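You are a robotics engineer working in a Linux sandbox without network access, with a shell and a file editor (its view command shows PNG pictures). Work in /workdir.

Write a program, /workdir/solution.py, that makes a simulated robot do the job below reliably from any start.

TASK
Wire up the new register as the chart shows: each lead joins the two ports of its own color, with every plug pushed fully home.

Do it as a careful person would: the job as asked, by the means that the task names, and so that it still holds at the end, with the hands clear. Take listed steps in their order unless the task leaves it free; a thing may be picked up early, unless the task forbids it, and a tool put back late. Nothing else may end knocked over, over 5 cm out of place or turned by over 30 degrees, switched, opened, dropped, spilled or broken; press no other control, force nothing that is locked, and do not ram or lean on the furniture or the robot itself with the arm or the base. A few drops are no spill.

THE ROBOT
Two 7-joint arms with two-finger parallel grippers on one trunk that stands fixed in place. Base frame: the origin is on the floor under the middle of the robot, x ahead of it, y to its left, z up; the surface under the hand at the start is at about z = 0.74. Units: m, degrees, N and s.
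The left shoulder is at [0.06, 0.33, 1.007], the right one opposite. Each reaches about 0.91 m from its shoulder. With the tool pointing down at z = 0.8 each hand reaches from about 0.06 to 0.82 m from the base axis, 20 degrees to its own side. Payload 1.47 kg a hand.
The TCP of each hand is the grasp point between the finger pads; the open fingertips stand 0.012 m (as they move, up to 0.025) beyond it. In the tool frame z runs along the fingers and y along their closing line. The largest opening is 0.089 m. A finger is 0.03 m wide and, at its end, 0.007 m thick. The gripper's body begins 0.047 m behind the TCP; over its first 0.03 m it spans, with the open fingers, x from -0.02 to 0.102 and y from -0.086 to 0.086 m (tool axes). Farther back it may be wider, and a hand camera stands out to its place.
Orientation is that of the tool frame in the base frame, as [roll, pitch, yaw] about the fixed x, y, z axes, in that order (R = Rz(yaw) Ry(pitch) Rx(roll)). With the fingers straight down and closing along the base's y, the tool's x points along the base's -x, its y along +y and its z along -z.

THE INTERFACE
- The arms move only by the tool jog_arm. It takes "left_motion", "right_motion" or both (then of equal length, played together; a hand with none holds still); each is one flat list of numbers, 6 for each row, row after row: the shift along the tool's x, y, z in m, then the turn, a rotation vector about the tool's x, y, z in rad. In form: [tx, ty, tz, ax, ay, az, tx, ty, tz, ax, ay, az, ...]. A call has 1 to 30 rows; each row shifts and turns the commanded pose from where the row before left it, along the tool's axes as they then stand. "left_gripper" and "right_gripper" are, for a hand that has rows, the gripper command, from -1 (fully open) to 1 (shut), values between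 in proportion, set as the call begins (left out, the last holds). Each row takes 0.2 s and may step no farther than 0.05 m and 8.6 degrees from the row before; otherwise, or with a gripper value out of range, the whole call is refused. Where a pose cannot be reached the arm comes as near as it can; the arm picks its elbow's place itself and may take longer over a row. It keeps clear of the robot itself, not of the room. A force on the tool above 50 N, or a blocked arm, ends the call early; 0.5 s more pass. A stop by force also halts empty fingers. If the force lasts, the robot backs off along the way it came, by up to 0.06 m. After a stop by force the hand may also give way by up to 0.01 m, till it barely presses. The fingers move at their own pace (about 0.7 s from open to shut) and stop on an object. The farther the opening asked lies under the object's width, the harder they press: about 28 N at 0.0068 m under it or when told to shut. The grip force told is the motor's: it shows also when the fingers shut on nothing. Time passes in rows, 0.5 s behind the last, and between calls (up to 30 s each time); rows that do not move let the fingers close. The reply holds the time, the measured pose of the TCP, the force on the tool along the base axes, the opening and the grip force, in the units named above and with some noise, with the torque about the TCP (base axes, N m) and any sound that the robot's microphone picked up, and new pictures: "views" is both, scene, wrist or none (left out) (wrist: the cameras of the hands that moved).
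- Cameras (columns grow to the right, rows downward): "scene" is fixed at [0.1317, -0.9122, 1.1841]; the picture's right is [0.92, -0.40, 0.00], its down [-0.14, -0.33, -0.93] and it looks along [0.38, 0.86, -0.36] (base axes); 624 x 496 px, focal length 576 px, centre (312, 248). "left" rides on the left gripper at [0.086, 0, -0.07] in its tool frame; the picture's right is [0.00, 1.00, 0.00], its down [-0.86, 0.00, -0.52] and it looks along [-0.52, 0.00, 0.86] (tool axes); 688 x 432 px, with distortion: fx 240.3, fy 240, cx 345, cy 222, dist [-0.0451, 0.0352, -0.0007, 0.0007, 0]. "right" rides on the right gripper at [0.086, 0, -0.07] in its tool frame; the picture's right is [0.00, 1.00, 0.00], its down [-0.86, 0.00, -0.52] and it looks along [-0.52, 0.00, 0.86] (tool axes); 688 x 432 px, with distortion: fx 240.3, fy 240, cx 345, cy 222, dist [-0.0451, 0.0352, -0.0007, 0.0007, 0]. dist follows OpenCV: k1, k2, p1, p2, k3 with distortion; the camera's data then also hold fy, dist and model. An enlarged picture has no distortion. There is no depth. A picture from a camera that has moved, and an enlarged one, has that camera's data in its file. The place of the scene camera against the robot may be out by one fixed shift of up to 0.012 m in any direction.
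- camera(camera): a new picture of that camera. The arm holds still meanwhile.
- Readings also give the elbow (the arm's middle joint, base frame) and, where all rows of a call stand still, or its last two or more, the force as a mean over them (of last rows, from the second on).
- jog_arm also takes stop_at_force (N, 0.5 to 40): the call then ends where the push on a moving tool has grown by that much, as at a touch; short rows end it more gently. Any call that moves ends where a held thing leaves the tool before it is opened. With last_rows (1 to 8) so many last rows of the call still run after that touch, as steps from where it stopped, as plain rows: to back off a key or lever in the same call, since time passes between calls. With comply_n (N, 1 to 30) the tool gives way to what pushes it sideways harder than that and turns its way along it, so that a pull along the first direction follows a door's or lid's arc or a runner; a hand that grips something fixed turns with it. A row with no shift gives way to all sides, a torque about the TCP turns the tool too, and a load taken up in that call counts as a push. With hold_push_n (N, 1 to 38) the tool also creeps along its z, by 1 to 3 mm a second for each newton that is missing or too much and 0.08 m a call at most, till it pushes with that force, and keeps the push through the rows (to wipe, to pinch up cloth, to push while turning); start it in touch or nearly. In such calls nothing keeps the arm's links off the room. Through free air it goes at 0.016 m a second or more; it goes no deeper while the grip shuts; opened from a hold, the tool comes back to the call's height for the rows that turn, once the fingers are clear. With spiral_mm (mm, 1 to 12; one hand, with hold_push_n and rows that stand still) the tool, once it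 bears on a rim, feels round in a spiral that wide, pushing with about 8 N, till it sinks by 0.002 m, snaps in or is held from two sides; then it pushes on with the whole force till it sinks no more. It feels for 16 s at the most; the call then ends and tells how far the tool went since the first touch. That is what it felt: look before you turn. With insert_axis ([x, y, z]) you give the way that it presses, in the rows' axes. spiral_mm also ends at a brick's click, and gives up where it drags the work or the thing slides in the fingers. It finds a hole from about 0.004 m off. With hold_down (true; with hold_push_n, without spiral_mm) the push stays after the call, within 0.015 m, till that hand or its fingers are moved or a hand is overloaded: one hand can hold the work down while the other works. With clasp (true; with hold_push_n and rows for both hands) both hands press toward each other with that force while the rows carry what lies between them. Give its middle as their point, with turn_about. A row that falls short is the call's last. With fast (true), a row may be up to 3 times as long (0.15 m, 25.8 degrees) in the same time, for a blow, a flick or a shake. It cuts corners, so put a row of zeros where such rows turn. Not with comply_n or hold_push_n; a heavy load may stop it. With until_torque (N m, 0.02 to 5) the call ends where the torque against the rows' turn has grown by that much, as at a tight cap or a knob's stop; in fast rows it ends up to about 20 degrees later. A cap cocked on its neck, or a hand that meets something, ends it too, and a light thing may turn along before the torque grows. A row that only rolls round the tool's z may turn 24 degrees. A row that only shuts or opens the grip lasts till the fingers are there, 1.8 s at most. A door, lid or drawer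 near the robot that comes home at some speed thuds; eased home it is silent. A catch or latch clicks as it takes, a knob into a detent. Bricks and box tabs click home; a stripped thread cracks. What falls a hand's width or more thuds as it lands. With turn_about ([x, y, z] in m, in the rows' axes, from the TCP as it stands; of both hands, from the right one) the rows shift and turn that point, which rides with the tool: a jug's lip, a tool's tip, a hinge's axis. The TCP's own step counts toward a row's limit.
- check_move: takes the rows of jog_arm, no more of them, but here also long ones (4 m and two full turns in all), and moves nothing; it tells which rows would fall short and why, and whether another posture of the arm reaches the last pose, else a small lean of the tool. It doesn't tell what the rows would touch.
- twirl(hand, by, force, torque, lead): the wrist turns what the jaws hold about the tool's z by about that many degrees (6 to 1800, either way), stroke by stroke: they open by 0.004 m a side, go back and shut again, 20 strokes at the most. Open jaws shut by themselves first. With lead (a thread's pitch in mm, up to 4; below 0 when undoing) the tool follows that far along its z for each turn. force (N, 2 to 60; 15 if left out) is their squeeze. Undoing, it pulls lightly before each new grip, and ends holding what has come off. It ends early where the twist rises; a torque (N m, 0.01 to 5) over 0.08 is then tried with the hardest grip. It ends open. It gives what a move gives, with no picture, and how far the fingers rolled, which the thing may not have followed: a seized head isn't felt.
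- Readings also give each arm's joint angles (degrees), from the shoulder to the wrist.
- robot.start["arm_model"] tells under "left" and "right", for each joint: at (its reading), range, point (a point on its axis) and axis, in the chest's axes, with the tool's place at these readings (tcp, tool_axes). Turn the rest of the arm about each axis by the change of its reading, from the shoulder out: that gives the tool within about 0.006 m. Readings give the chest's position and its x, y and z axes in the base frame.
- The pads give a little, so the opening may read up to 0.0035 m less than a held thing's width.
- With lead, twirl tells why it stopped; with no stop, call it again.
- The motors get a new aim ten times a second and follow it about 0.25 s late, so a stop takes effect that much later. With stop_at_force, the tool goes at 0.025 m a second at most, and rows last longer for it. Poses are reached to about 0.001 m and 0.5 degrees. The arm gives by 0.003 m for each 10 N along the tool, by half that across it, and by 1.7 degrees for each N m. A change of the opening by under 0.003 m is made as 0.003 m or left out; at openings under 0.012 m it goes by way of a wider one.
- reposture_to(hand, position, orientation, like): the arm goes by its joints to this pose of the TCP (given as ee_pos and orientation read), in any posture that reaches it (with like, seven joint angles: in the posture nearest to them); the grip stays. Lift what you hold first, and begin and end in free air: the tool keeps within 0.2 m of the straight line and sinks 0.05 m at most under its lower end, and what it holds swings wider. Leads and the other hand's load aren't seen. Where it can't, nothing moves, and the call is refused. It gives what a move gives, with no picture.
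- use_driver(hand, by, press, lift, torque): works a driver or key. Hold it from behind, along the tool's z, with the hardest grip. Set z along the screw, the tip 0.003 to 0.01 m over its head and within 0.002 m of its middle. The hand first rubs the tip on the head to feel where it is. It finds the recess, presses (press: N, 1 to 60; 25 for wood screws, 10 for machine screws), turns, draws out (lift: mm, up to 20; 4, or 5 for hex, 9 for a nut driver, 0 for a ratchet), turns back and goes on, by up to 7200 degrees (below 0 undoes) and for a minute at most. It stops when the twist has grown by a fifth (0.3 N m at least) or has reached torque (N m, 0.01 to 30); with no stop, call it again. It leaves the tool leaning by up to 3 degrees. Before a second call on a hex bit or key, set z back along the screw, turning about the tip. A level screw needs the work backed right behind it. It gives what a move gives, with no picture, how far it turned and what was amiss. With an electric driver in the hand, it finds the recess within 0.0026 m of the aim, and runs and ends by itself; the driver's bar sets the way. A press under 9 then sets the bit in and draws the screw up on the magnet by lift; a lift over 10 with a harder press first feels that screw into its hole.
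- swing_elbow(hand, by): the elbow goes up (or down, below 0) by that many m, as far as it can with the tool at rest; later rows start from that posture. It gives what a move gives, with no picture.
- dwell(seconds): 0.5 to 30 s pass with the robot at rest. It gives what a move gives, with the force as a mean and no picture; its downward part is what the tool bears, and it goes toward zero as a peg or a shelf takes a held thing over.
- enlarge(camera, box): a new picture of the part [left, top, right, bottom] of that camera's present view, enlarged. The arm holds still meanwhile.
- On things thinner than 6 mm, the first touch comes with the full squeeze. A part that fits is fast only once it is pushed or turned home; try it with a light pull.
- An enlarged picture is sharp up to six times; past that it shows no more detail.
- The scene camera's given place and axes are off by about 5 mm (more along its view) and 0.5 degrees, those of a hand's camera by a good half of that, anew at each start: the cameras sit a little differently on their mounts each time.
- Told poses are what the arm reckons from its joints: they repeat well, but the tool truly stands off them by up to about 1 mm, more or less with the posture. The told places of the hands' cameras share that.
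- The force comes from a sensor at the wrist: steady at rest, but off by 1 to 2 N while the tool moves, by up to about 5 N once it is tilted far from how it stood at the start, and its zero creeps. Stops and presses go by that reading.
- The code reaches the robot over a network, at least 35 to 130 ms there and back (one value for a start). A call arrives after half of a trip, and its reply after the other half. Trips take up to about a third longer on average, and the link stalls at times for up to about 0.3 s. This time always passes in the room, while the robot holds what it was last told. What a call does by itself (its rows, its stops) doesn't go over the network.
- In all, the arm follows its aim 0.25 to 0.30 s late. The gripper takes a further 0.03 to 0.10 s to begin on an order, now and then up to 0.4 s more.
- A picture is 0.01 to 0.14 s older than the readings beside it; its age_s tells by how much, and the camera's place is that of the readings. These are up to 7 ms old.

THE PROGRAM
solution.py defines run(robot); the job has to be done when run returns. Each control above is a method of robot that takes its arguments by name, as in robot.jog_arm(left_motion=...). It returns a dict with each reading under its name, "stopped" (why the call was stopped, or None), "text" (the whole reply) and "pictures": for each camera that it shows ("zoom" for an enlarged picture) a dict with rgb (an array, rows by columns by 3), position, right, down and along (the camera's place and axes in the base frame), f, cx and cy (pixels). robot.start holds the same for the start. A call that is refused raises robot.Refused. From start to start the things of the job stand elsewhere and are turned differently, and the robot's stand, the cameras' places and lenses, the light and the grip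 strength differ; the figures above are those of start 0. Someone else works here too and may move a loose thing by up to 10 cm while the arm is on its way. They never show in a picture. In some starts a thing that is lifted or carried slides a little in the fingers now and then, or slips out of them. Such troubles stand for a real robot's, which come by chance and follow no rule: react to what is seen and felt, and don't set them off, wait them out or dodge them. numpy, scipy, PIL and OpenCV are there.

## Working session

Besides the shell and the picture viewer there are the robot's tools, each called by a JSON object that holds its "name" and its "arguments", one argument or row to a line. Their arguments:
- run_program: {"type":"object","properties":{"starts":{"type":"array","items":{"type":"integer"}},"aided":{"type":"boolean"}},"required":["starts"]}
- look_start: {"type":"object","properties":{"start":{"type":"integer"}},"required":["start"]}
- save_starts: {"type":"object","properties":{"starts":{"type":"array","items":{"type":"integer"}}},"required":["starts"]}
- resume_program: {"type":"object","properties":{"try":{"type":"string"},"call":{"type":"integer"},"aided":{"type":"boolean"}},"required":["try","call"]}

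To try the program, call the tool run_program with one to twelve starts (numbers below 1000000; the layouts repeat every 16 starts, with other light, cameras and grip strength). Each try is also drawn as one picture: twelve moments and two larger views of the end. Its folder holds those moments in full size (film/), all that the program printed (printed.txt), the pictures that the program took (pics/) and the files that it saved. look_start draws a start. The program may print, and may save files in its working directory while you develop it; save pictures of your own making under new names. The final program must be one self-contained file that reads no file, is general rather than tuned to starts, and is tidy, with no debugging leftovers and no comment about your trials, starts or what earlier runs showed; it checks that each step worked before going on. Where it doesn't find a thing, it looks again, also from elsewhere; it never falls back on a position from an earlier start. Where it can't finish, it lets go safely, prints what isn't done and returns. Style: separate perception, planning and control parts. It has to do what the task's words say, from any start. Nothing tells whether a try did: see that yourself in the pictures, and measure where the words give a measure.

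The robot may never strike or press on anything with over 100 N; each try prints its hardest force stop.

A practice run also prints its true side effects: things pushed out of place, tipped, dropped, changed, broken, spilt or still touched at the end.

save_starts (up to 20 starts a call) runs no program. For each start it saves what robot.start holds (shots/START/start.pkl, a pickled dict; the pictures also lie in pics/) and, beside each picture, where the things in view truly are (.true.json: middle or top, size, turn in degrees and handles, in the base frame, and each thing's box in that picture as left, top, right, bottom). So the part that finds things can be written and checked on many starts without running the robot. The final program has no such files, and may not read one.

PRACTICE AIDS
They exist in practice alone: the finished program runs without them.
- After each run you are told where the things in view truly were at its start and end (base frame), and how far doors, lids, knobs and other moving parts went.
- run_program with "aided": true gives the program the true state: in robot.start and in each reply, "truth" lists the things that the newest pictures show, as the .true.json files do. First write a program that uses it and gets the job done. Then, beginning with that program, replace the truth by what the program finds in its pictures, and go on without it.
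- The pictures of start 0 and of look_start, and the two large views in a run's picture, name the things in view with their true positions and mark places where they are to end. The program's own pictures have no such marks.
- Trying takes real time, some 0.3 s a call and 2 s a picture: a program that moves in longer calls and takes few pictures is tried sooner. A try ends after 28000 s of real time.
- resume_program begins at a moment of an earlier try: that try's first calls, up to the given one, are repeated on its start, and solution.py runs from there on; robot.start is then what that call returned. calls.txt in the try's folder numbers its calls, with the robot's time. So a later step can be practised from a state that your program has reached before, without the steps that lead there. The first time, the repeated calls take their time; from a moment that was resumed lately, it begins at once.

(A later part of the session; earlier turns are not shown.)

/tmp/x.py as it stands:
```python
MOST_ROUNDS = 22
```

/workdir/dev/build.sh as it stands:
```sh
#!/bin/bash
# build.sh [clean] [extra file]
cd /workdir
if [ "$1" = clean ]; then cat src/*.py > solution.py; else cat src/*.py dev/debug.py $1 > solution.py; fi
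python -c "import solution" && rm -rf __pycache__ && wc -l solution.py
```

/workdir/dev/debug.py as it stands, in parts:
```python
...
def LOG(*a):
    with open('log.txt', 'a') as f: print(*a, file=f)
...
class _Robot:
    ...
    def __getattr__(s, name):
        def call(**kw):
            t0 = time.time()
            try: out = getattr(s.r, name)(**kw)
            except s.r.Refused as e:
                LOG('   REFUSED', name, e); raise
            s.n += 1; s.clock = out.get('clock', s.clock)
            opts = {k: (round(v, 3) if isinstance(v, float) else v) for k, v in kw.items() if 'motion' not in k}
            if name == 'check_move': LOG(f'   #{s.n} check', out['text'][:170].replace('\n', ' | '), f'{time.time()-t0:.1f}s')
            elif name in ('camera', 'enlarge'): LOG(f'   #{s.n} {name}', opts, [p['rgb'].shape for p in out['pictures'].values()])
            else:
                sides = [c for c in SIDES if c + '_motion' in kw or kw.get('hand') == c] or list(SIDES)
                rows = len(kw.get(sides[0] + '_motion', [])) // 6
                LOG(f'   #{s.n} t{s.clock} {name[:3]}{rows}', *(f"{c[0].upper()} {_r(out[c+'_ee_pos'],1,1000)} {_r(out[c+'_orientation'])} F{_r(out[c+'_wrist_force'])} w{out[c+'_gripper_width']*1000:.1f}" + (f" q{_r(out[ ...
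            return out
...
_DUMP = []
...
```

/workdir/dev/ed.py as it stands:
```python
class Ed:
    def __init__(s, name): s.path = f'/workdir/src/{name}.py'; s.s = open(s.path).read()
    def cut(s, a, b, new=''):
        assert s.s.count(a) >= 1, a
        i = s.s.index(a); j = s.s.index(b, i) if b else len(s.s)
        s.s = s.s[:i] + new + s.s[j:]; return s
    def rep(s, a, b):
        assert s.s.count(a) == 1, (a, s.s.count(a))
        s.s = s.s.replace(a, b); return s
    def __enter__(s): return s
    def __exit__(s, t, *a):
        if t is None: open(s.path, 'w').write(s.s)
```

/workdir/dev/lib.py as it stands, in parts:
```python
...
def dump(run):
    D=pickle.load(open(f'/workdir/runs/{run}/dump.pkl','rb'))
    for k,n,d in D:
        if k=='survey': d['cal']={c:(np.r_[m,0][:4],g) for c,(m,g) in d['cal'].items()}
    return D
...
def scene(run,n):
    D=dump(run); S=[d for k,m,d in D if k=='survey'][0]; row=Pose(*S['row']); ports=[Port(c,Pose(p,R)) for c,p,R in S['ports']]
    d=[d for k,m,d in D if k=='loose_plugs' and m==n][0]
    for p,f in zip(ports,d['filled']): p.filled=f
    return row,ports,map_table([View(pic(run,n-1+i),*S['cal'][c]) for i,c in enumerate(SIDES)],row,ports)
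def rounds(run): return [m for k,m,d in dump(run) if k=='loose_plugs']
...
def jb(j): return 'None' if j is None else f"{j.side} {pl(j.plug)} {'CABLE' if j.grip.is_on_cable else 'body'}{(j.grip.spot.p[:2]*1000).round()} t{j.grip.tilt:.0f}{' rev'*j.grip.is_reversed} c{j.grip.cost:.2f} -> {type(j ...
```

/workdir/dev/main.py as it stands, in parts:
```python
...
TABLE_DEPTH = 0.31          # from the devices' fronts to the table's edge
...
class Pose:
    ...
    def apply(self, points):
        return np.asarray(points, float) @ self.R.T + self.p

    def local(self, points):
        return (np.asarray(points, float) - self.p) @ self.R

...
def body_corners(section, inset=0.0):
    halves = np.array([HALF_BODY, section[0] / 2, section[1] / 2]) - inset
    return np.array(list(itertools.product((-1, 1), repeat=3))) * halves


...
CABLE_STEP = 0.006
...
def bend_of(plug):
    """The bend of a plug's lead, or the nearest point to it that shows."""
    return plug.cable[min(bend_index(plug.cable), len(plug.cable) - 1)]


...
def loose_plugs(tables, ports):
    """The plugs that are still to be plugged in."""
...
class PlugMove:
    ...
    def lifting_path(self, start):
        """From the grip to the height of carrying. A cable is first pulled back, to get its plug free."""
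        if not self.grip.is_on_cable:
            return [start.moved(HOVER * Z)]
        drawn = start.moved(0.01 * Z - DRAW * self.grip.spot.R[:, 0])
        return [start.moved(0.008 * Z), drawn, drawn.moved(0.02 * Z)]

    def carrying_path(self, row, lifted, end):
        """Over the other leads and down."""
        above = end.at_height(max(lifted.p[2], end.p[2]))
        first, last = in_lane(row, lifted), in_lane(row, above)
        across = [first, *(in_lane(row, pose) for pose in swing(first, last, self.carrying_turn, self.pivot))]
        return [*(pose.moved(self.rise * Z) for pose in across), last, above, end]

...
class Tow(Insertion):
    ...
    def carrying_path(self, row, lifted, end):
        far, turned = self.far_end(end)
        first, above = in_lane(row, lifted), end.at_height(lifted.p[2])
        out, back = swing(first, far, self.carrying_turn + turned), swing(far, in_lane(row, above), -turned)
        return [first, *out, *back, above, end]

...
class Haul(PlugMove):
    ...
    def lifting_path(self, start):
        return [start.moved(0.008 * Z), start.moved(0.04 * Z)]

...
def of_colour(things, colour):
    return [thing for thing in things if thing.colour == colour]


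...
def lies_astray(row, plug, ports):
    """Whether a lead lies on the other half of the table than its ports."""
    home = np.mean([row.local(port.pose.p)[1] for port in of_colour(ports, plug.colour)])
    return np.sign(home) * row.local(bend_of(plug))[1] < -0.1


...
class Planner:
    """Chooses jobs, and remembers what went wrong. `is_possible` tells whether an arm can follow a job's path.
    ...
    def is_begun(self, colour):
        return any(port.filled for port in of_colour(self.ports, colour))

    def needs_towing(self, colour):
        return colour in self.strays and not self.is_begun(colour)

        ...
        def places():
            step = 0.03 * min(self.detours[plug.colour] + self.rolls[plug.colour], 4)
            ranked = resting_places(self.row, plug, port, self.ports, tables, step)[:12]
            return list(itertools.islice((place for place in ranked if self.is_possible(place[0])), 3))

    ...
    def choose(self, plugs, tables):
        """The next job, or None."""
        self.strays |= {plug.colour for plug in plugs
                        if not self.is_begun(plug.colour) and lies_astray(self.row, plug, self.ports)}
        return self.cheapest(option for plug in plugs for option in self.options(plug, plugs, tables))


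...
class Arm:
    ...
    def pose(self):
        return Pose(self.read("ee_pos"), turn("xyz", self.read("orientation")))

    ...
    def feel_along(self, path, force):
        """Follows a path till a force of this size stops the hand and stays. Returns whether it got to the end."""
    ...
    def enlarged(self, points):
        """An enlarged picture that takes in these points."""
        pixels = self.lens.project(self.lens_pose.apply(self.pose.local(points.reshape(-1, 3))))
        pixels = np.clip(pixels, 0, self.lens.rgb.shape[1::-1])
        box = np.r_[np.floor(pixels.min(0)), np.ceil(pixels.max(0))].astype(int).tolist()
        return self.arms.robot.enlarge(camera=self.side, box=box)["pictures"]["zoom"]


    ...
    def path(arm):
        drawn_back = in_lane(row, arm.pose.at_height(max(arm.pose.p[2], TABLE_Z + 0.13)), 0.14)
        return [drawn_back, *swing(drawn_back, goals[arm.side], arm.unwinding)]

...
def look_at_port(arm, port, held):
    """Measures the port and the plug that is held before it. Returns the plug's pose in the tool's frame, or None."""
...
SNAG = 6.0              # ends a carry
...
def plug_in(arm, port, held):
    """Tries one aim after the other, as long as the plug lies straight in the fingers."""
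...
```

View /tmp/a.png

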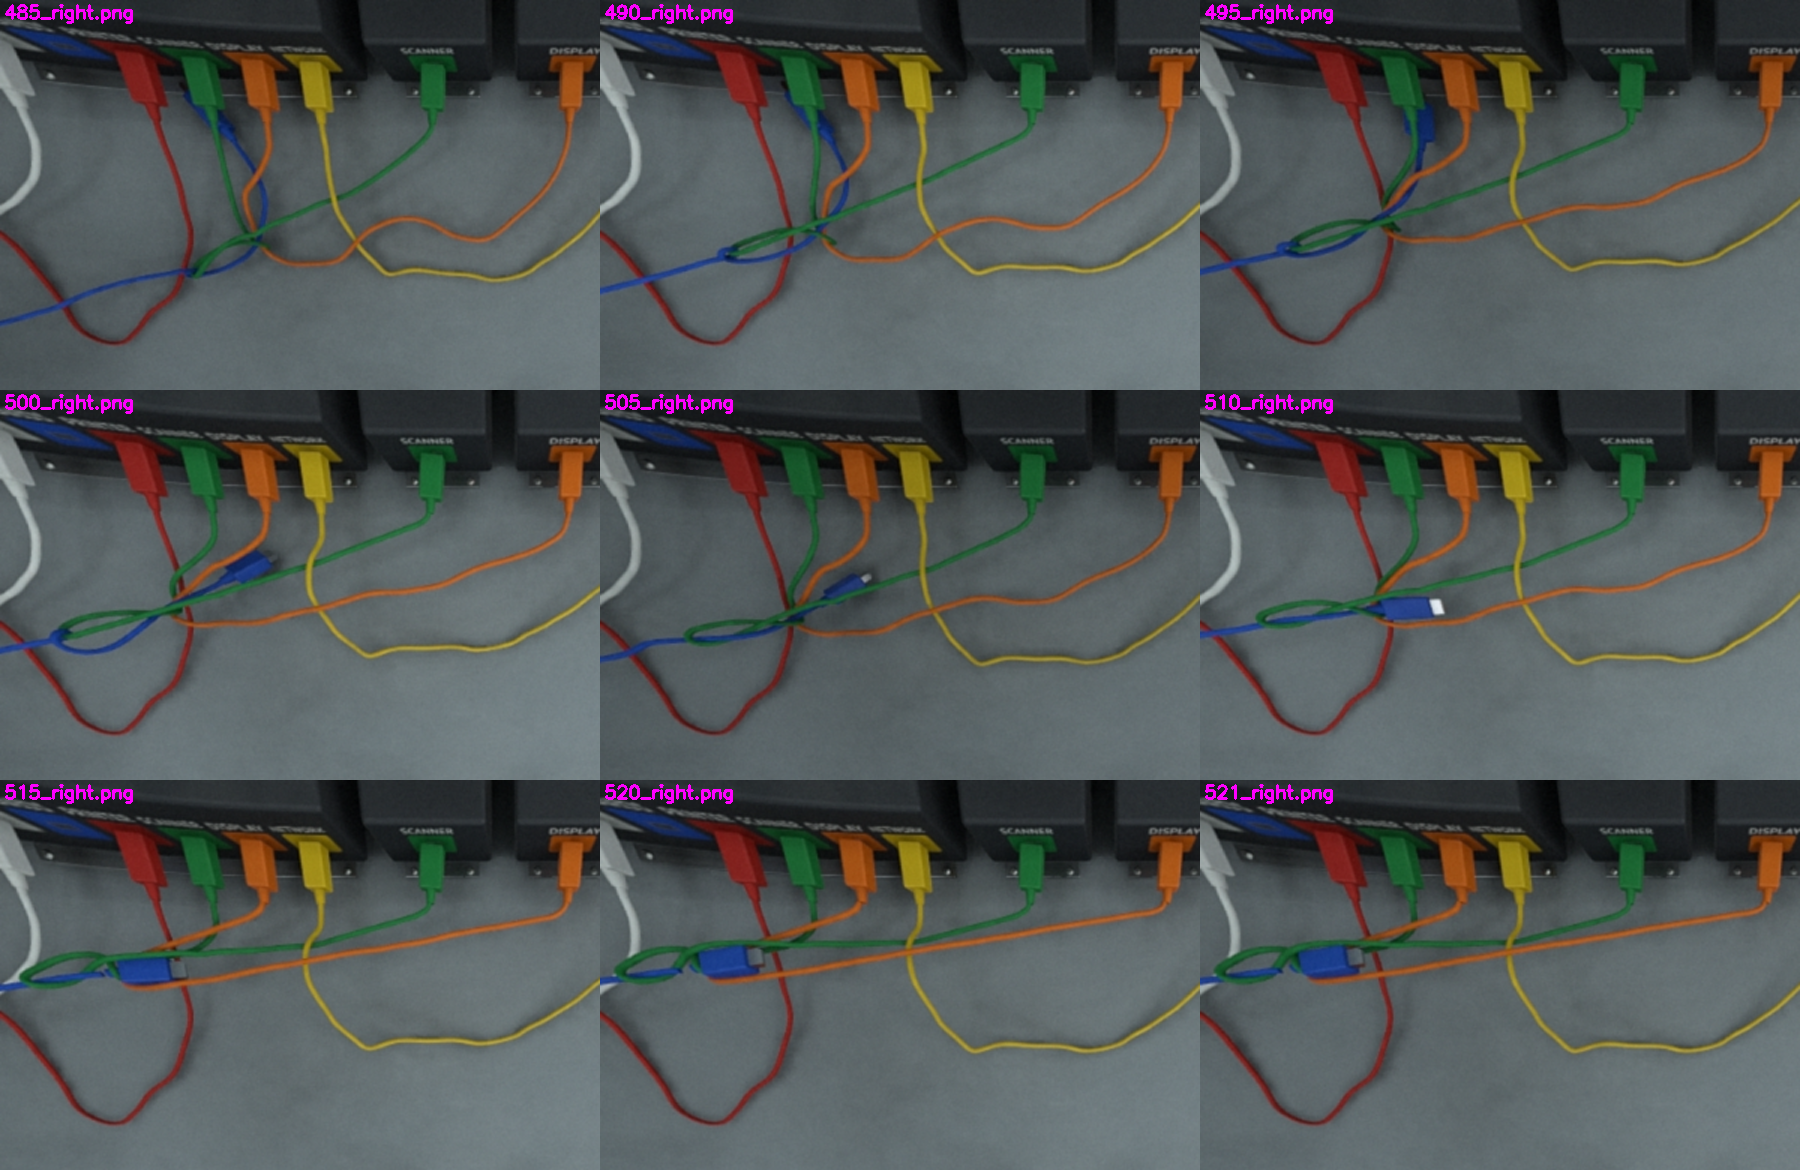

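```bash
cd /workdir; tail -22 runs/026_start11/log.txt | cut -c1-215 | head -16; sed -n '/^def find_plugs/,/^def measure_held_plug/p' src/30_plugs.py
```

```text
   #438 t705.9 jog1 L [524.5, -114.2, 830.7] [-179.5, 6.6, -179.1] F[-0.1, 0.1, 0.6] w26.7 {'stop_at_force': 12.0}  
do_job: OK (0.5s)
   #439 t712.3 jog29 L [349.6, 220.7, 1009.3] [-180.0, -16.3, 0.0] F[-0.3, 0.1, 0.4] w88.3 q[-30.0, -64.0, 39.0, 150.0, 38.0, 73.0, -12.0] R [348.9, -319.3, 1009.3] [-179.9, -16.4, 0.0] F[-0.2, 0.2, -0.2] w88.8 q[-2
   #440 camera {'camera': 'left'} [(432, 688, 3)]
   #441 camera {'camera': 'right'} [(432, 688, 3)]
look_over_table:  (0.3s)
loose_plugs: blue[412.0, -168.0]h75 blue[498.0, -250.0]h74 filled y11 o11 g11 o11 w11 w11 y11 g11 r11 r11 (0.3s)
   #442 check every row is in reach 0.7s
choose_job: left blue[412.0, -168.0]h75 body[410.0, -173.0] t5 c0.68 -> Tow [531.0, 283.0]h0 turns -105 -75 cost 0.29 (0.0s)
   #443 t717.2 jog17 L [408.7, -174.8, 830.8] [179.8, 5.1, -105.0] F[0.2, 0.1, 0.6] w27.6 q[-89.0, -50.0, 131.0, 83.0, 34.0, 67.0, -68.0] R [320.4, -500.8, 1007.3] [180.0, 0.1, 0.1] F[0.3, -0.1, -0.1] w88.8 q[-12.0,
   #444 enlarge {'camera': 'left', 'box': [260, 127, 428, 260]} [(433, 688, 3)]
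look_at_grip: blue[411.0, -168.0]h74 obs 0.33 moved [-0.7, 0.7, 0.0] [0.0, 0.0, -1.3] (0.2s)
   #445 t718.3 jog1 L [409.1, -174.9, 805.5] [-180.0, 4.9, -105.6] F[0.1, -0.5, 0.8] w27.6   
   #446 t720.4 jog1 L [409.3, -174.2, 770.8] [-179.9, 5.0, -106.1] F[0.9, 0.5, 2.4] w27.6 {'stop_at_force': 4.0}  
   #447 t721.6 jog2 L [409.6, -174.0, 772.3] [-179.8, 5.0, -106.2] F[0.6, 0.5, 3.3] w18.3 q[-91.0, -54.0, 135.0, 85.0, 37.0, 60.0, -70.0] {'left_gripper': 1.0}  
take_hold: w 0.0183 z 0.7723 [-3.4, 0.0, 27.2] [180.0, -5.0, 180.0] (0.0s)
def find_plugs(tables, colour, wanted):
    """At most so many loose plugs of one colour: the surest ones, each from the nearest view."""
    sightings = [(score - np.linalg.norm(pose.p - table.view.origin), pose, table)
                 for table in tables for score, pose in plug_candidates(table, colour) if score > 0.9]
    plugs = []
    for _, pose, table in sorted(sightings, key=lambda sighting: -sighting[0]):
        if len(plugs) < wanted and all(lie_apart(pose, table, plug) for plug in plugs):
            plug = refine_plug(table, colour, pose)
            if plug:
                plug.cable = trace_cable(table, colour, plug.pose.ahead(-HALF_BODY - COLLAR))
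                plugs.append(plug)
    return plugs


def lie_apart(pose, table, plug):
    """Whether a sighting is another plug than this one. Two views put the same plug a little apart."""
    along, across, _ = np.abs(plug.pose.local(pose.p))
    return along > 0.024 or across > (0.011 if table is plug.table else 0.016)


CABLE_STEP = 0.006


def trace_cable(table, colour, start):
    """Follows a cable backward from a pose on it, also under other cables. Points are CABLE_STEP apart."""
    allowed = np.maximum(table.masks[colour], 0.4 * table.others[colour])
    points, heading = [start.at_height(TABLE_Z + CABLE / 2).p], start.yaw + 180
    bends, last_seen = np.arange(-40, 41, 4), 1
    while len(points) < min(LEAD_LENGTH / CABLE_STEP, last_seen + 8):
        angles = np.radians(heading + bends)
        ways = np.c_[np.cos(angles), np.sin(angles), np.zeros(len(angles))]
        probes = points[-1] + ways[:, None] * np.linspace(0.003, 0.014, 8)[:, None]
        scores = table.at(allowed, probes).mean(1)
        best = np.argmax(ndimage.gaussian_filter1d(scores, 1.2) - 0.15 * (bends / 40) ** 2)
        if scores[best] < 0.25:
            break
        heading += bends[best]
        points.append(points[-1] + CABLE_STEP * ways[best])
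        if table.at(table.masks[colour], points[-1][None])[0] > 0.3:
            last_seen = len(points)
    return centred(table, colour, np.array(points[:last_seen]))


def centred(table, colour, cable):
    """The traced points, each moved across to the cable's middle."""
    if len(cable) < 3:
        return cable
    normals = np.cross(Z, np.gradient(cable, axis=0))
    normals /= np.linalg.norm(normals, axis=1, keepdims=True)
    offsets = np.linspace(-0.006, 0.006, 13)
    weights = table.at(table.masks[colour], cable[:, None] + normals[:, None] * offsets[:, None])
    return cable + normals * (weights @ offsets / (weights.sum(1) + 0.5))[:, None]


def sag(cable, index, span):
    """From a point of a cable to the middle of the chord that reaches so many points to either side."""
    return (cable[index - span] + cable[index + span]) / 2 - cable[index]


def bend_index(cable):
    """Where a traced cable bends most about its middle; if no bend shows, where its middle would be."""
    sags = {index: np.linalg.norm(sag(cable, index, 5)) for index in range(26, min(len(cable) - 5, 52))}
    return max((index for index in sags if sags[index] > 0.009), key=sags.get, default=40)


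def bend_of(plug):
    """The bend of a plug's lead, or the nearest point to it that shows."""
    return plug.cable[min(bend_index(plug.cable), len(plug.cable) - 1)]


def covered_length(plug):
    """How much of a plug's cable lies under other leads."""
    steps = np.arange(0, len(plug.cable) - 1, 0.125)
    points = np.stack([np.interp(steps, np.arange(len(plug.cable)), column) for column in plug.cable.T], 1)
    table = plug.table
    is_covered = table.at(table.others[plug.colour], points) > table.at(table.masks[plug.colour], points) + 0.3
    return is_covered.sum() * CABLE_STEP / 8


def cable_pose(cable, index):
    """The pose on a traced cable at one of its points, heading for its first."""
    return Pose(cable[index], turn("z", azimuth(cable[max(index - 2, 0)] - cable[index + 2])))


def cable_through(table, colour, place):
    """The pose on a straight piece of cable that runs through this place, or None."""
    piece = grid(np.linspace(-0.015, 0.015, 16), (-0.0012, 0, 0.0012))
    poses = [Pose(place, turn("z", degrees)) for degrees in range(0, 180, 4)]
    scores = table.at(table.masks[colour], np.array([pose.apply(piece) for pose in poses])).mean((1, 2))
    return poses[np.argmax(scores)] if scores.max() > 0.6 else None


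def piece_shift(table, colour, piece):
    """The least shift, if possible across it, that puts these points of a cable onto it in this map; or None."""
    shifts = grid(*[np.arange(-0.03, 0.0301, 0.001)] * 2).reshape(-1, 3)
    matches = table.at(cv2.GaussianBlur(table.masks[colour], (0, 0), 1.5), shifts[:, None] + piece).mean(1)
    best = np.argmax(matches - 6 * np.linalg.norm(shifts, axis=1) - 15 * np.abs(shifts @ unit(piece[-1] - piece[0])))
    return shifts[best] if matches[best] > 0.4 else None


def hidden_plugs(tables, colour, known):
    """Plugs at those ends of the longest piece of a lead's cable that lie at none of the known points."""
    traces = [(np.zeros((0, 3)), None)]
    for table in tables:
        cells = np.argwhere(ndimage.binary_erosion(table.masks[colour] * table.loose > 0.6))
        for cell in cells[::len(cells) // 5 + 1]:
            seed = cable_through(table, colour, table.place_of(cell))
            if seed:
                halves = trace_cable(table, colour, seed), trace_cable(table, colour, seed.turned(180))
                traces.append((np.vstack([halves[0][::-1], halves[1][1:]]), table))
    cable, table = max(traces, key=lambda trace: len(trace[0]))
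    ends = [Plug(colour, cable_pose(way, 4).ahead(0.026), False, table, way[4:], True)
            for way in (cable, cable[::-1]) if len(cable) > 15]
    gaps = [min((np.linalg.norm((end.pose.p - point)[:2]) for point in known), default=1) for end in ends]
    return [ends[k] for k in np.argsort(gaps)[::-1] if gaps[k] > 0.04]


def loose_plugs(tables, ports):
    """The plugs that are still to be plugged in."""
    plugs = []
    for colour in SHAPES:
        own = [port for port in ports if port.colour == colour]
        wanted = sum(not port.filled for port in own)
        found = find_plugs(tables, colour, wanted) if wanted else []
        if wanted and not found:
            found = hidden_plugs(tables, colour, [port.seat.p for port in own if port.filled])[:wanted]
        plugs += found
    return plugs


def holds_plug(tables, port):
    """Whether the nearest view shows a plug of the port's colour in it."""
    table = nearest_table(tables, port.pose.p)
    back = grid(np.linspace(-0.013, -0.003, 6), np.linspace(-0.003, 0.003, 4), SHAPES[port.colour].height / 2)
    rgb = sample(table.view.rgb, table.view.project(port.seat.apply(back)))
    return colour_masks(rgb, table.grey)[port.colour].mean() > 0.3


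def measure_held_plug(view, colour, expected):
```

```bash
cd /workdir; tail -7 runs/026_start11/log.txt | cut -c1-330; python - <<'E'
import sys; sys.path.insert(0,'/workdir/dev')
from lib import *
from scipy.spatial.distance import cdist
for r in sorted(glob.glob('/workdir/runs/02[67]_*')):
    run=os.path.basename(r); d=[d for k,n,d in dump(run) if k=='loose_plugs'][0]['plugs']
    o=[]
    for c in ('blue','orange'):
        own=np.vstack([p[4] for p in d if p[0]==c]); oth=np.vstack([p[4] for p in d if p[0]!=c])
        o.append(round(cdist(own,oth).min()*1000))
    print(run[4:],o,end='; ')
E
```

```text
take_hold: w 0.0183 z 0.7723 [-3.4, 0.0, 27.2] [180.0, -5.0, 180.0] (0.0s)
   #448 t722.2 jog2 L [407.5, -174.0, 773.5] [-180.0, 5.1, -106.2] F[-0.6, 0.5, 1.7] w18.8 q[-91.0, -54.0, 135.0, 85.0, 37.0, 60.0, -70.0] {'stop_at_force': 6.0}  stopped in row 1 (left hand): the held thing left the tool; the commanded pose is now the measured one
   #449 t725.7 jog2 L [409.5, -174.2, 837.3] [-179.9, 5.0, -106.1] F[-0.2, 0.2, 0.7] w0.0 q[-89.0, -49.0, 131.0, 83.0, 34.0, 67.0, -69.0] {'stop_at_force': 6.0} thud stopped in row 2 (left hand): the held thing left the tool; the commanded pose is now the measured one
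   #450 t727.1 jog2 L [409.5, -174.2, 837.2] [-179.9, 5.0, -106.1] F[-0.1, 0.3, 0.5] w28.0 q[-89.0, -49.0, 131.0, 83.0, 34.0, 67.0, -69.0] {'left_gripper': 0.371}  
   #451 t729.1 jog1 L [408.8, -176.5, 872.3] [-179.9, 5.0, -106.1] F[-0.1, 0.1, 0.4] w28.0 {'stop_at_force': 12.0}  
   #452 t735.9 jog5 L [408.6, -176.8, 1019.9] [-179.9, 5.0, -106.1] F[-0.5, 0.3, 0.6] w28.0 q[-94.0, -43.0, 125.0, 60.0, 29.0, 93.0, -65.0] {'stop_at_force': 4.0}  
do_job: SETBACK it slipped out of the fingers
start1 [0, 14]; start11 [3, 45]; start12 [1, 87]; start13 [2, 5]; start3 [66, 0]; start4 [0, 50]; start8 [0, 13]; start9 [4, 2]; start17 [0, 14]; start19 [66, 1]; start20 [1, 50]; start24 [1, 13]; start25 [4, 2]; start27 [2, 45]; start28 [0, 88]; start29 [2, 5]; 
```

```bash
cd /workdir; cat > /tmp/e.py <<'E'
import sys; sys.path.insert(0,'/workdir/dev')
from ed import Ed
with Ed('40_plan') as e:
    e.rep('''def turn_into(port, ports, pose):''','''def is_tangled(plug, plugs):
    """Whether a plug's cable crosses that of another lead."""
    return any(np.linalg.norm(plug.cable[:, None] - other.cable, axis=2).min() < 0.6 * CABLE_STEP
               for other in plugs if other.colour != plug.colour)


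def overhang(row, place):
    """How far a place lies beyond the table's edge, or nearly so."""
    return max(0, -row.local(place)[0] - TABLE_DEPTH + 0.03)


def turn_into(port, ports, pose):''')
    e.rep('''        self.failed, self.on_their_sides, self.strays = [], [], set()
''','''        self.failed, self.on_their_sides = [], []
        self.strays = {}  # for each stray lead's colour, whether it first lay tangled with another lead
''')
    e.rep('''        self.strays |= {plug.colour for plug in plugs
                        if not self.is_begun(plug.colour) and lies_astray(self.row, plug, self.ports)}
''','''        for plug in plugs:
            if not self.is_begun(plug.colour) and lies_astray(self.row, plug, self.ports):
                self.strays.setdefault(plug.colour, any(is_tangled(end, plugs) for end in of_colour(plugs, plug.colour)))
''')
    e.rep('''            return cost + 20 * self.needs_towing(plug.colour)
''','''            return cost + self.needs_towing(plug.colour) * (20 if self.strays[plug.colour] else 24)
''')
    e.rep('''Stray leads come last, one after the other: they have to
        be drawn out from under the others, which hold still for that once they are plugged in.''','''Stray leads come last, a tangled one first: they have to
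        be drawn out from under the others, which hold still for that once they are plugged in.''')
    e.rep('''                places.append((12 * clutter + 5 * abs(distance - step) + abs(turned) / 300 + 5 * max(0, x + 0.125), pose, turned))
''','''                cost = 12 * clutter + 5 * abs(distance - step) + abs(turned) / 300 + 5 * max(0, x + 0.125)
                if not anchor.filled:
                    cost += 15 * max(0, overhang(row, pose.apply(plug.pose.local(bend))) - overhang(row, bend))
                places.append((cost, pose, turned))
''')
    e.rep('''    places = []
    for x, y in itertools.product(np.arange(-0.24''','''    places, bend = [], bend_of(plug)
    for x, y in itertools.product(np.arange(-0.24''')
with Ed('50_control') as e:
    e.rep('''SNAG = 6.0              # ends a carry
''','''SNAG = 6.0              # ends a carry
TUG = 12.0              # ends a tow
''')
    e.rep('''    if arm.feel_along(job.lifting_path(start), SNAG):
        arm.feel_along(job.carrying_path(row, arm.pose, end), SNAG)
''','''    if arm.feel_along(job.lifting_path(start), SNAG):
        arm.feel_along(job.carrying_path(row, arm.pose, end), TUG if isinstance(job, Tow) else SNAG)
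''')
    e.rep('''        seen = look_at_port(arm, port, held)
        held, aim = seen or held, replace''','''        seen = look_at_port(arm, port, as_gripped)
        held, aim = seen or as_gripped, replace''')
    e.rep('''def plug_in(arm, port, held):''','''def plug_in(arm, port, as_gripped):''')
E
python /tmp/e.py
cat >> dev/debug.py <<'E'
_take_hold = take_hold
def take_hold(arm, job):
    held = _take_hold(arm, job)
    if isinstance(job, Insertion) and COLLECT:
        e = arm.pose @ held
        arm.enlarged(e.apply(body_corners((0.024, 0.02), -0.016)))
        T = [t for t in (_R.truth or []) if 'plug' in t['name'] and job.plug.colour in t['name']]
        T = sorted(T, key=lambda t: np.linalg.norm(np.array(t['centre']) - e.p))[:1]
        LOG('held_truth:', [(t['centre'], t['tilt'], t['foot_top_z']) for t in T])
        _DUMP.append(('held_check', _R.n, dict(side=arm.side, colour=job.plug.colour, expected=(e.p, e.R), truth=T)))
    return held
COLLECT = True
E
sed -i "s/s.n += 1; s.clock = out.get('clock', s.clock)/s.n += 1; s.clock = out.get('clock', s.clock); s.truth = out.get('truth')/" dev/debug.py
echo "MOST_ROUNDS = 26" > /tmp/x.py; dev/build.sh /tmp/x.py; cat /tmp/t5.py | head -20; python - <<'E'
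import sys; sys.path.insert(0,'/workdir/dev')
from lib import *
for run in ('026_start4','026_start9'):
    R=rounds(run); P=None
    for n in (R[0],R[8],R[9]):
        row,ports,T=scene(run,n)
        if P is None: P=Planner(row,ports,lambda j:True)
        P.ports=ports
        print(run,n,jb(P.choose(loose_plugs(T,ports),T)),P.strays)
E
```

```text
1864 solution.py
import sys; sys.path.insert(0,'/workdir/dev')
from lib import *
for a in sys.argv[1:]:
    run,*sl=a.split(':'); R=rounds(run)
    for n in R[int(sl[0]):int(sl[1])] if sl else R:
        row,ports,T=scene(run,n); P=Planner(row,ports,lambda j:True); t=time.time()
        pl_=loose_plugs(T,ports); j=P.choose(pl_,T)
        print(run,n,jb(j),f'{time.time()-t:.1f}s')
        print('   ',' '.join(f"{pl(p)}={P.order_cost(p,P.port_for(p,pl_),pl_):.1f}" for p in pl_))
026_start4 11 right yellow[355, -324]h60 body[ 353. -328.] t5 c0.07 -> Insertion [ 583. -522.]h-0 turns -120 -60 cost 0.18 {'blue': True, 'orange': False}
026_start4 260 right blue[540, -228]h51 CABLE[ 499. -275.] t0 rev c0.46 -> PlugMove [ 510. -168.]h51 turns 49 -0 cost 0.01 {'blue': True, 'orange': False}
026_start4 293 left orange[506, -44]h61 CABLE[473. -96.] t0 rev c0.44 -> PlugMove [ 460. -104.]h-0 turns 59 -61 cost 0.02 {'blue': True, 'orange': False}
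026_start9 9 right yellow[369, -221]h78 body[ 368. -226.] t5 c0.00 -> Insertion [ 585. -521.]h0 turns -102 -78 cost 0.16 {'blue': False, 'orange': True}
026_start9 263 left orange[530, -6]h-70 CABLE[506.  63.] t0 rev c0.59 -> PlugMove [460.  23.]h-70 turns -69 0 cost 0.02 {'blue': False, 'orange': True}
026_start9 295 left blue[476, -57]h-69 CABLE[446.  -3.] t0 rev c0.44 -> PlugMove [461. -87.]h-69 turns -48 0 cost 0.01 {'blue': False, 'orange': True}
```

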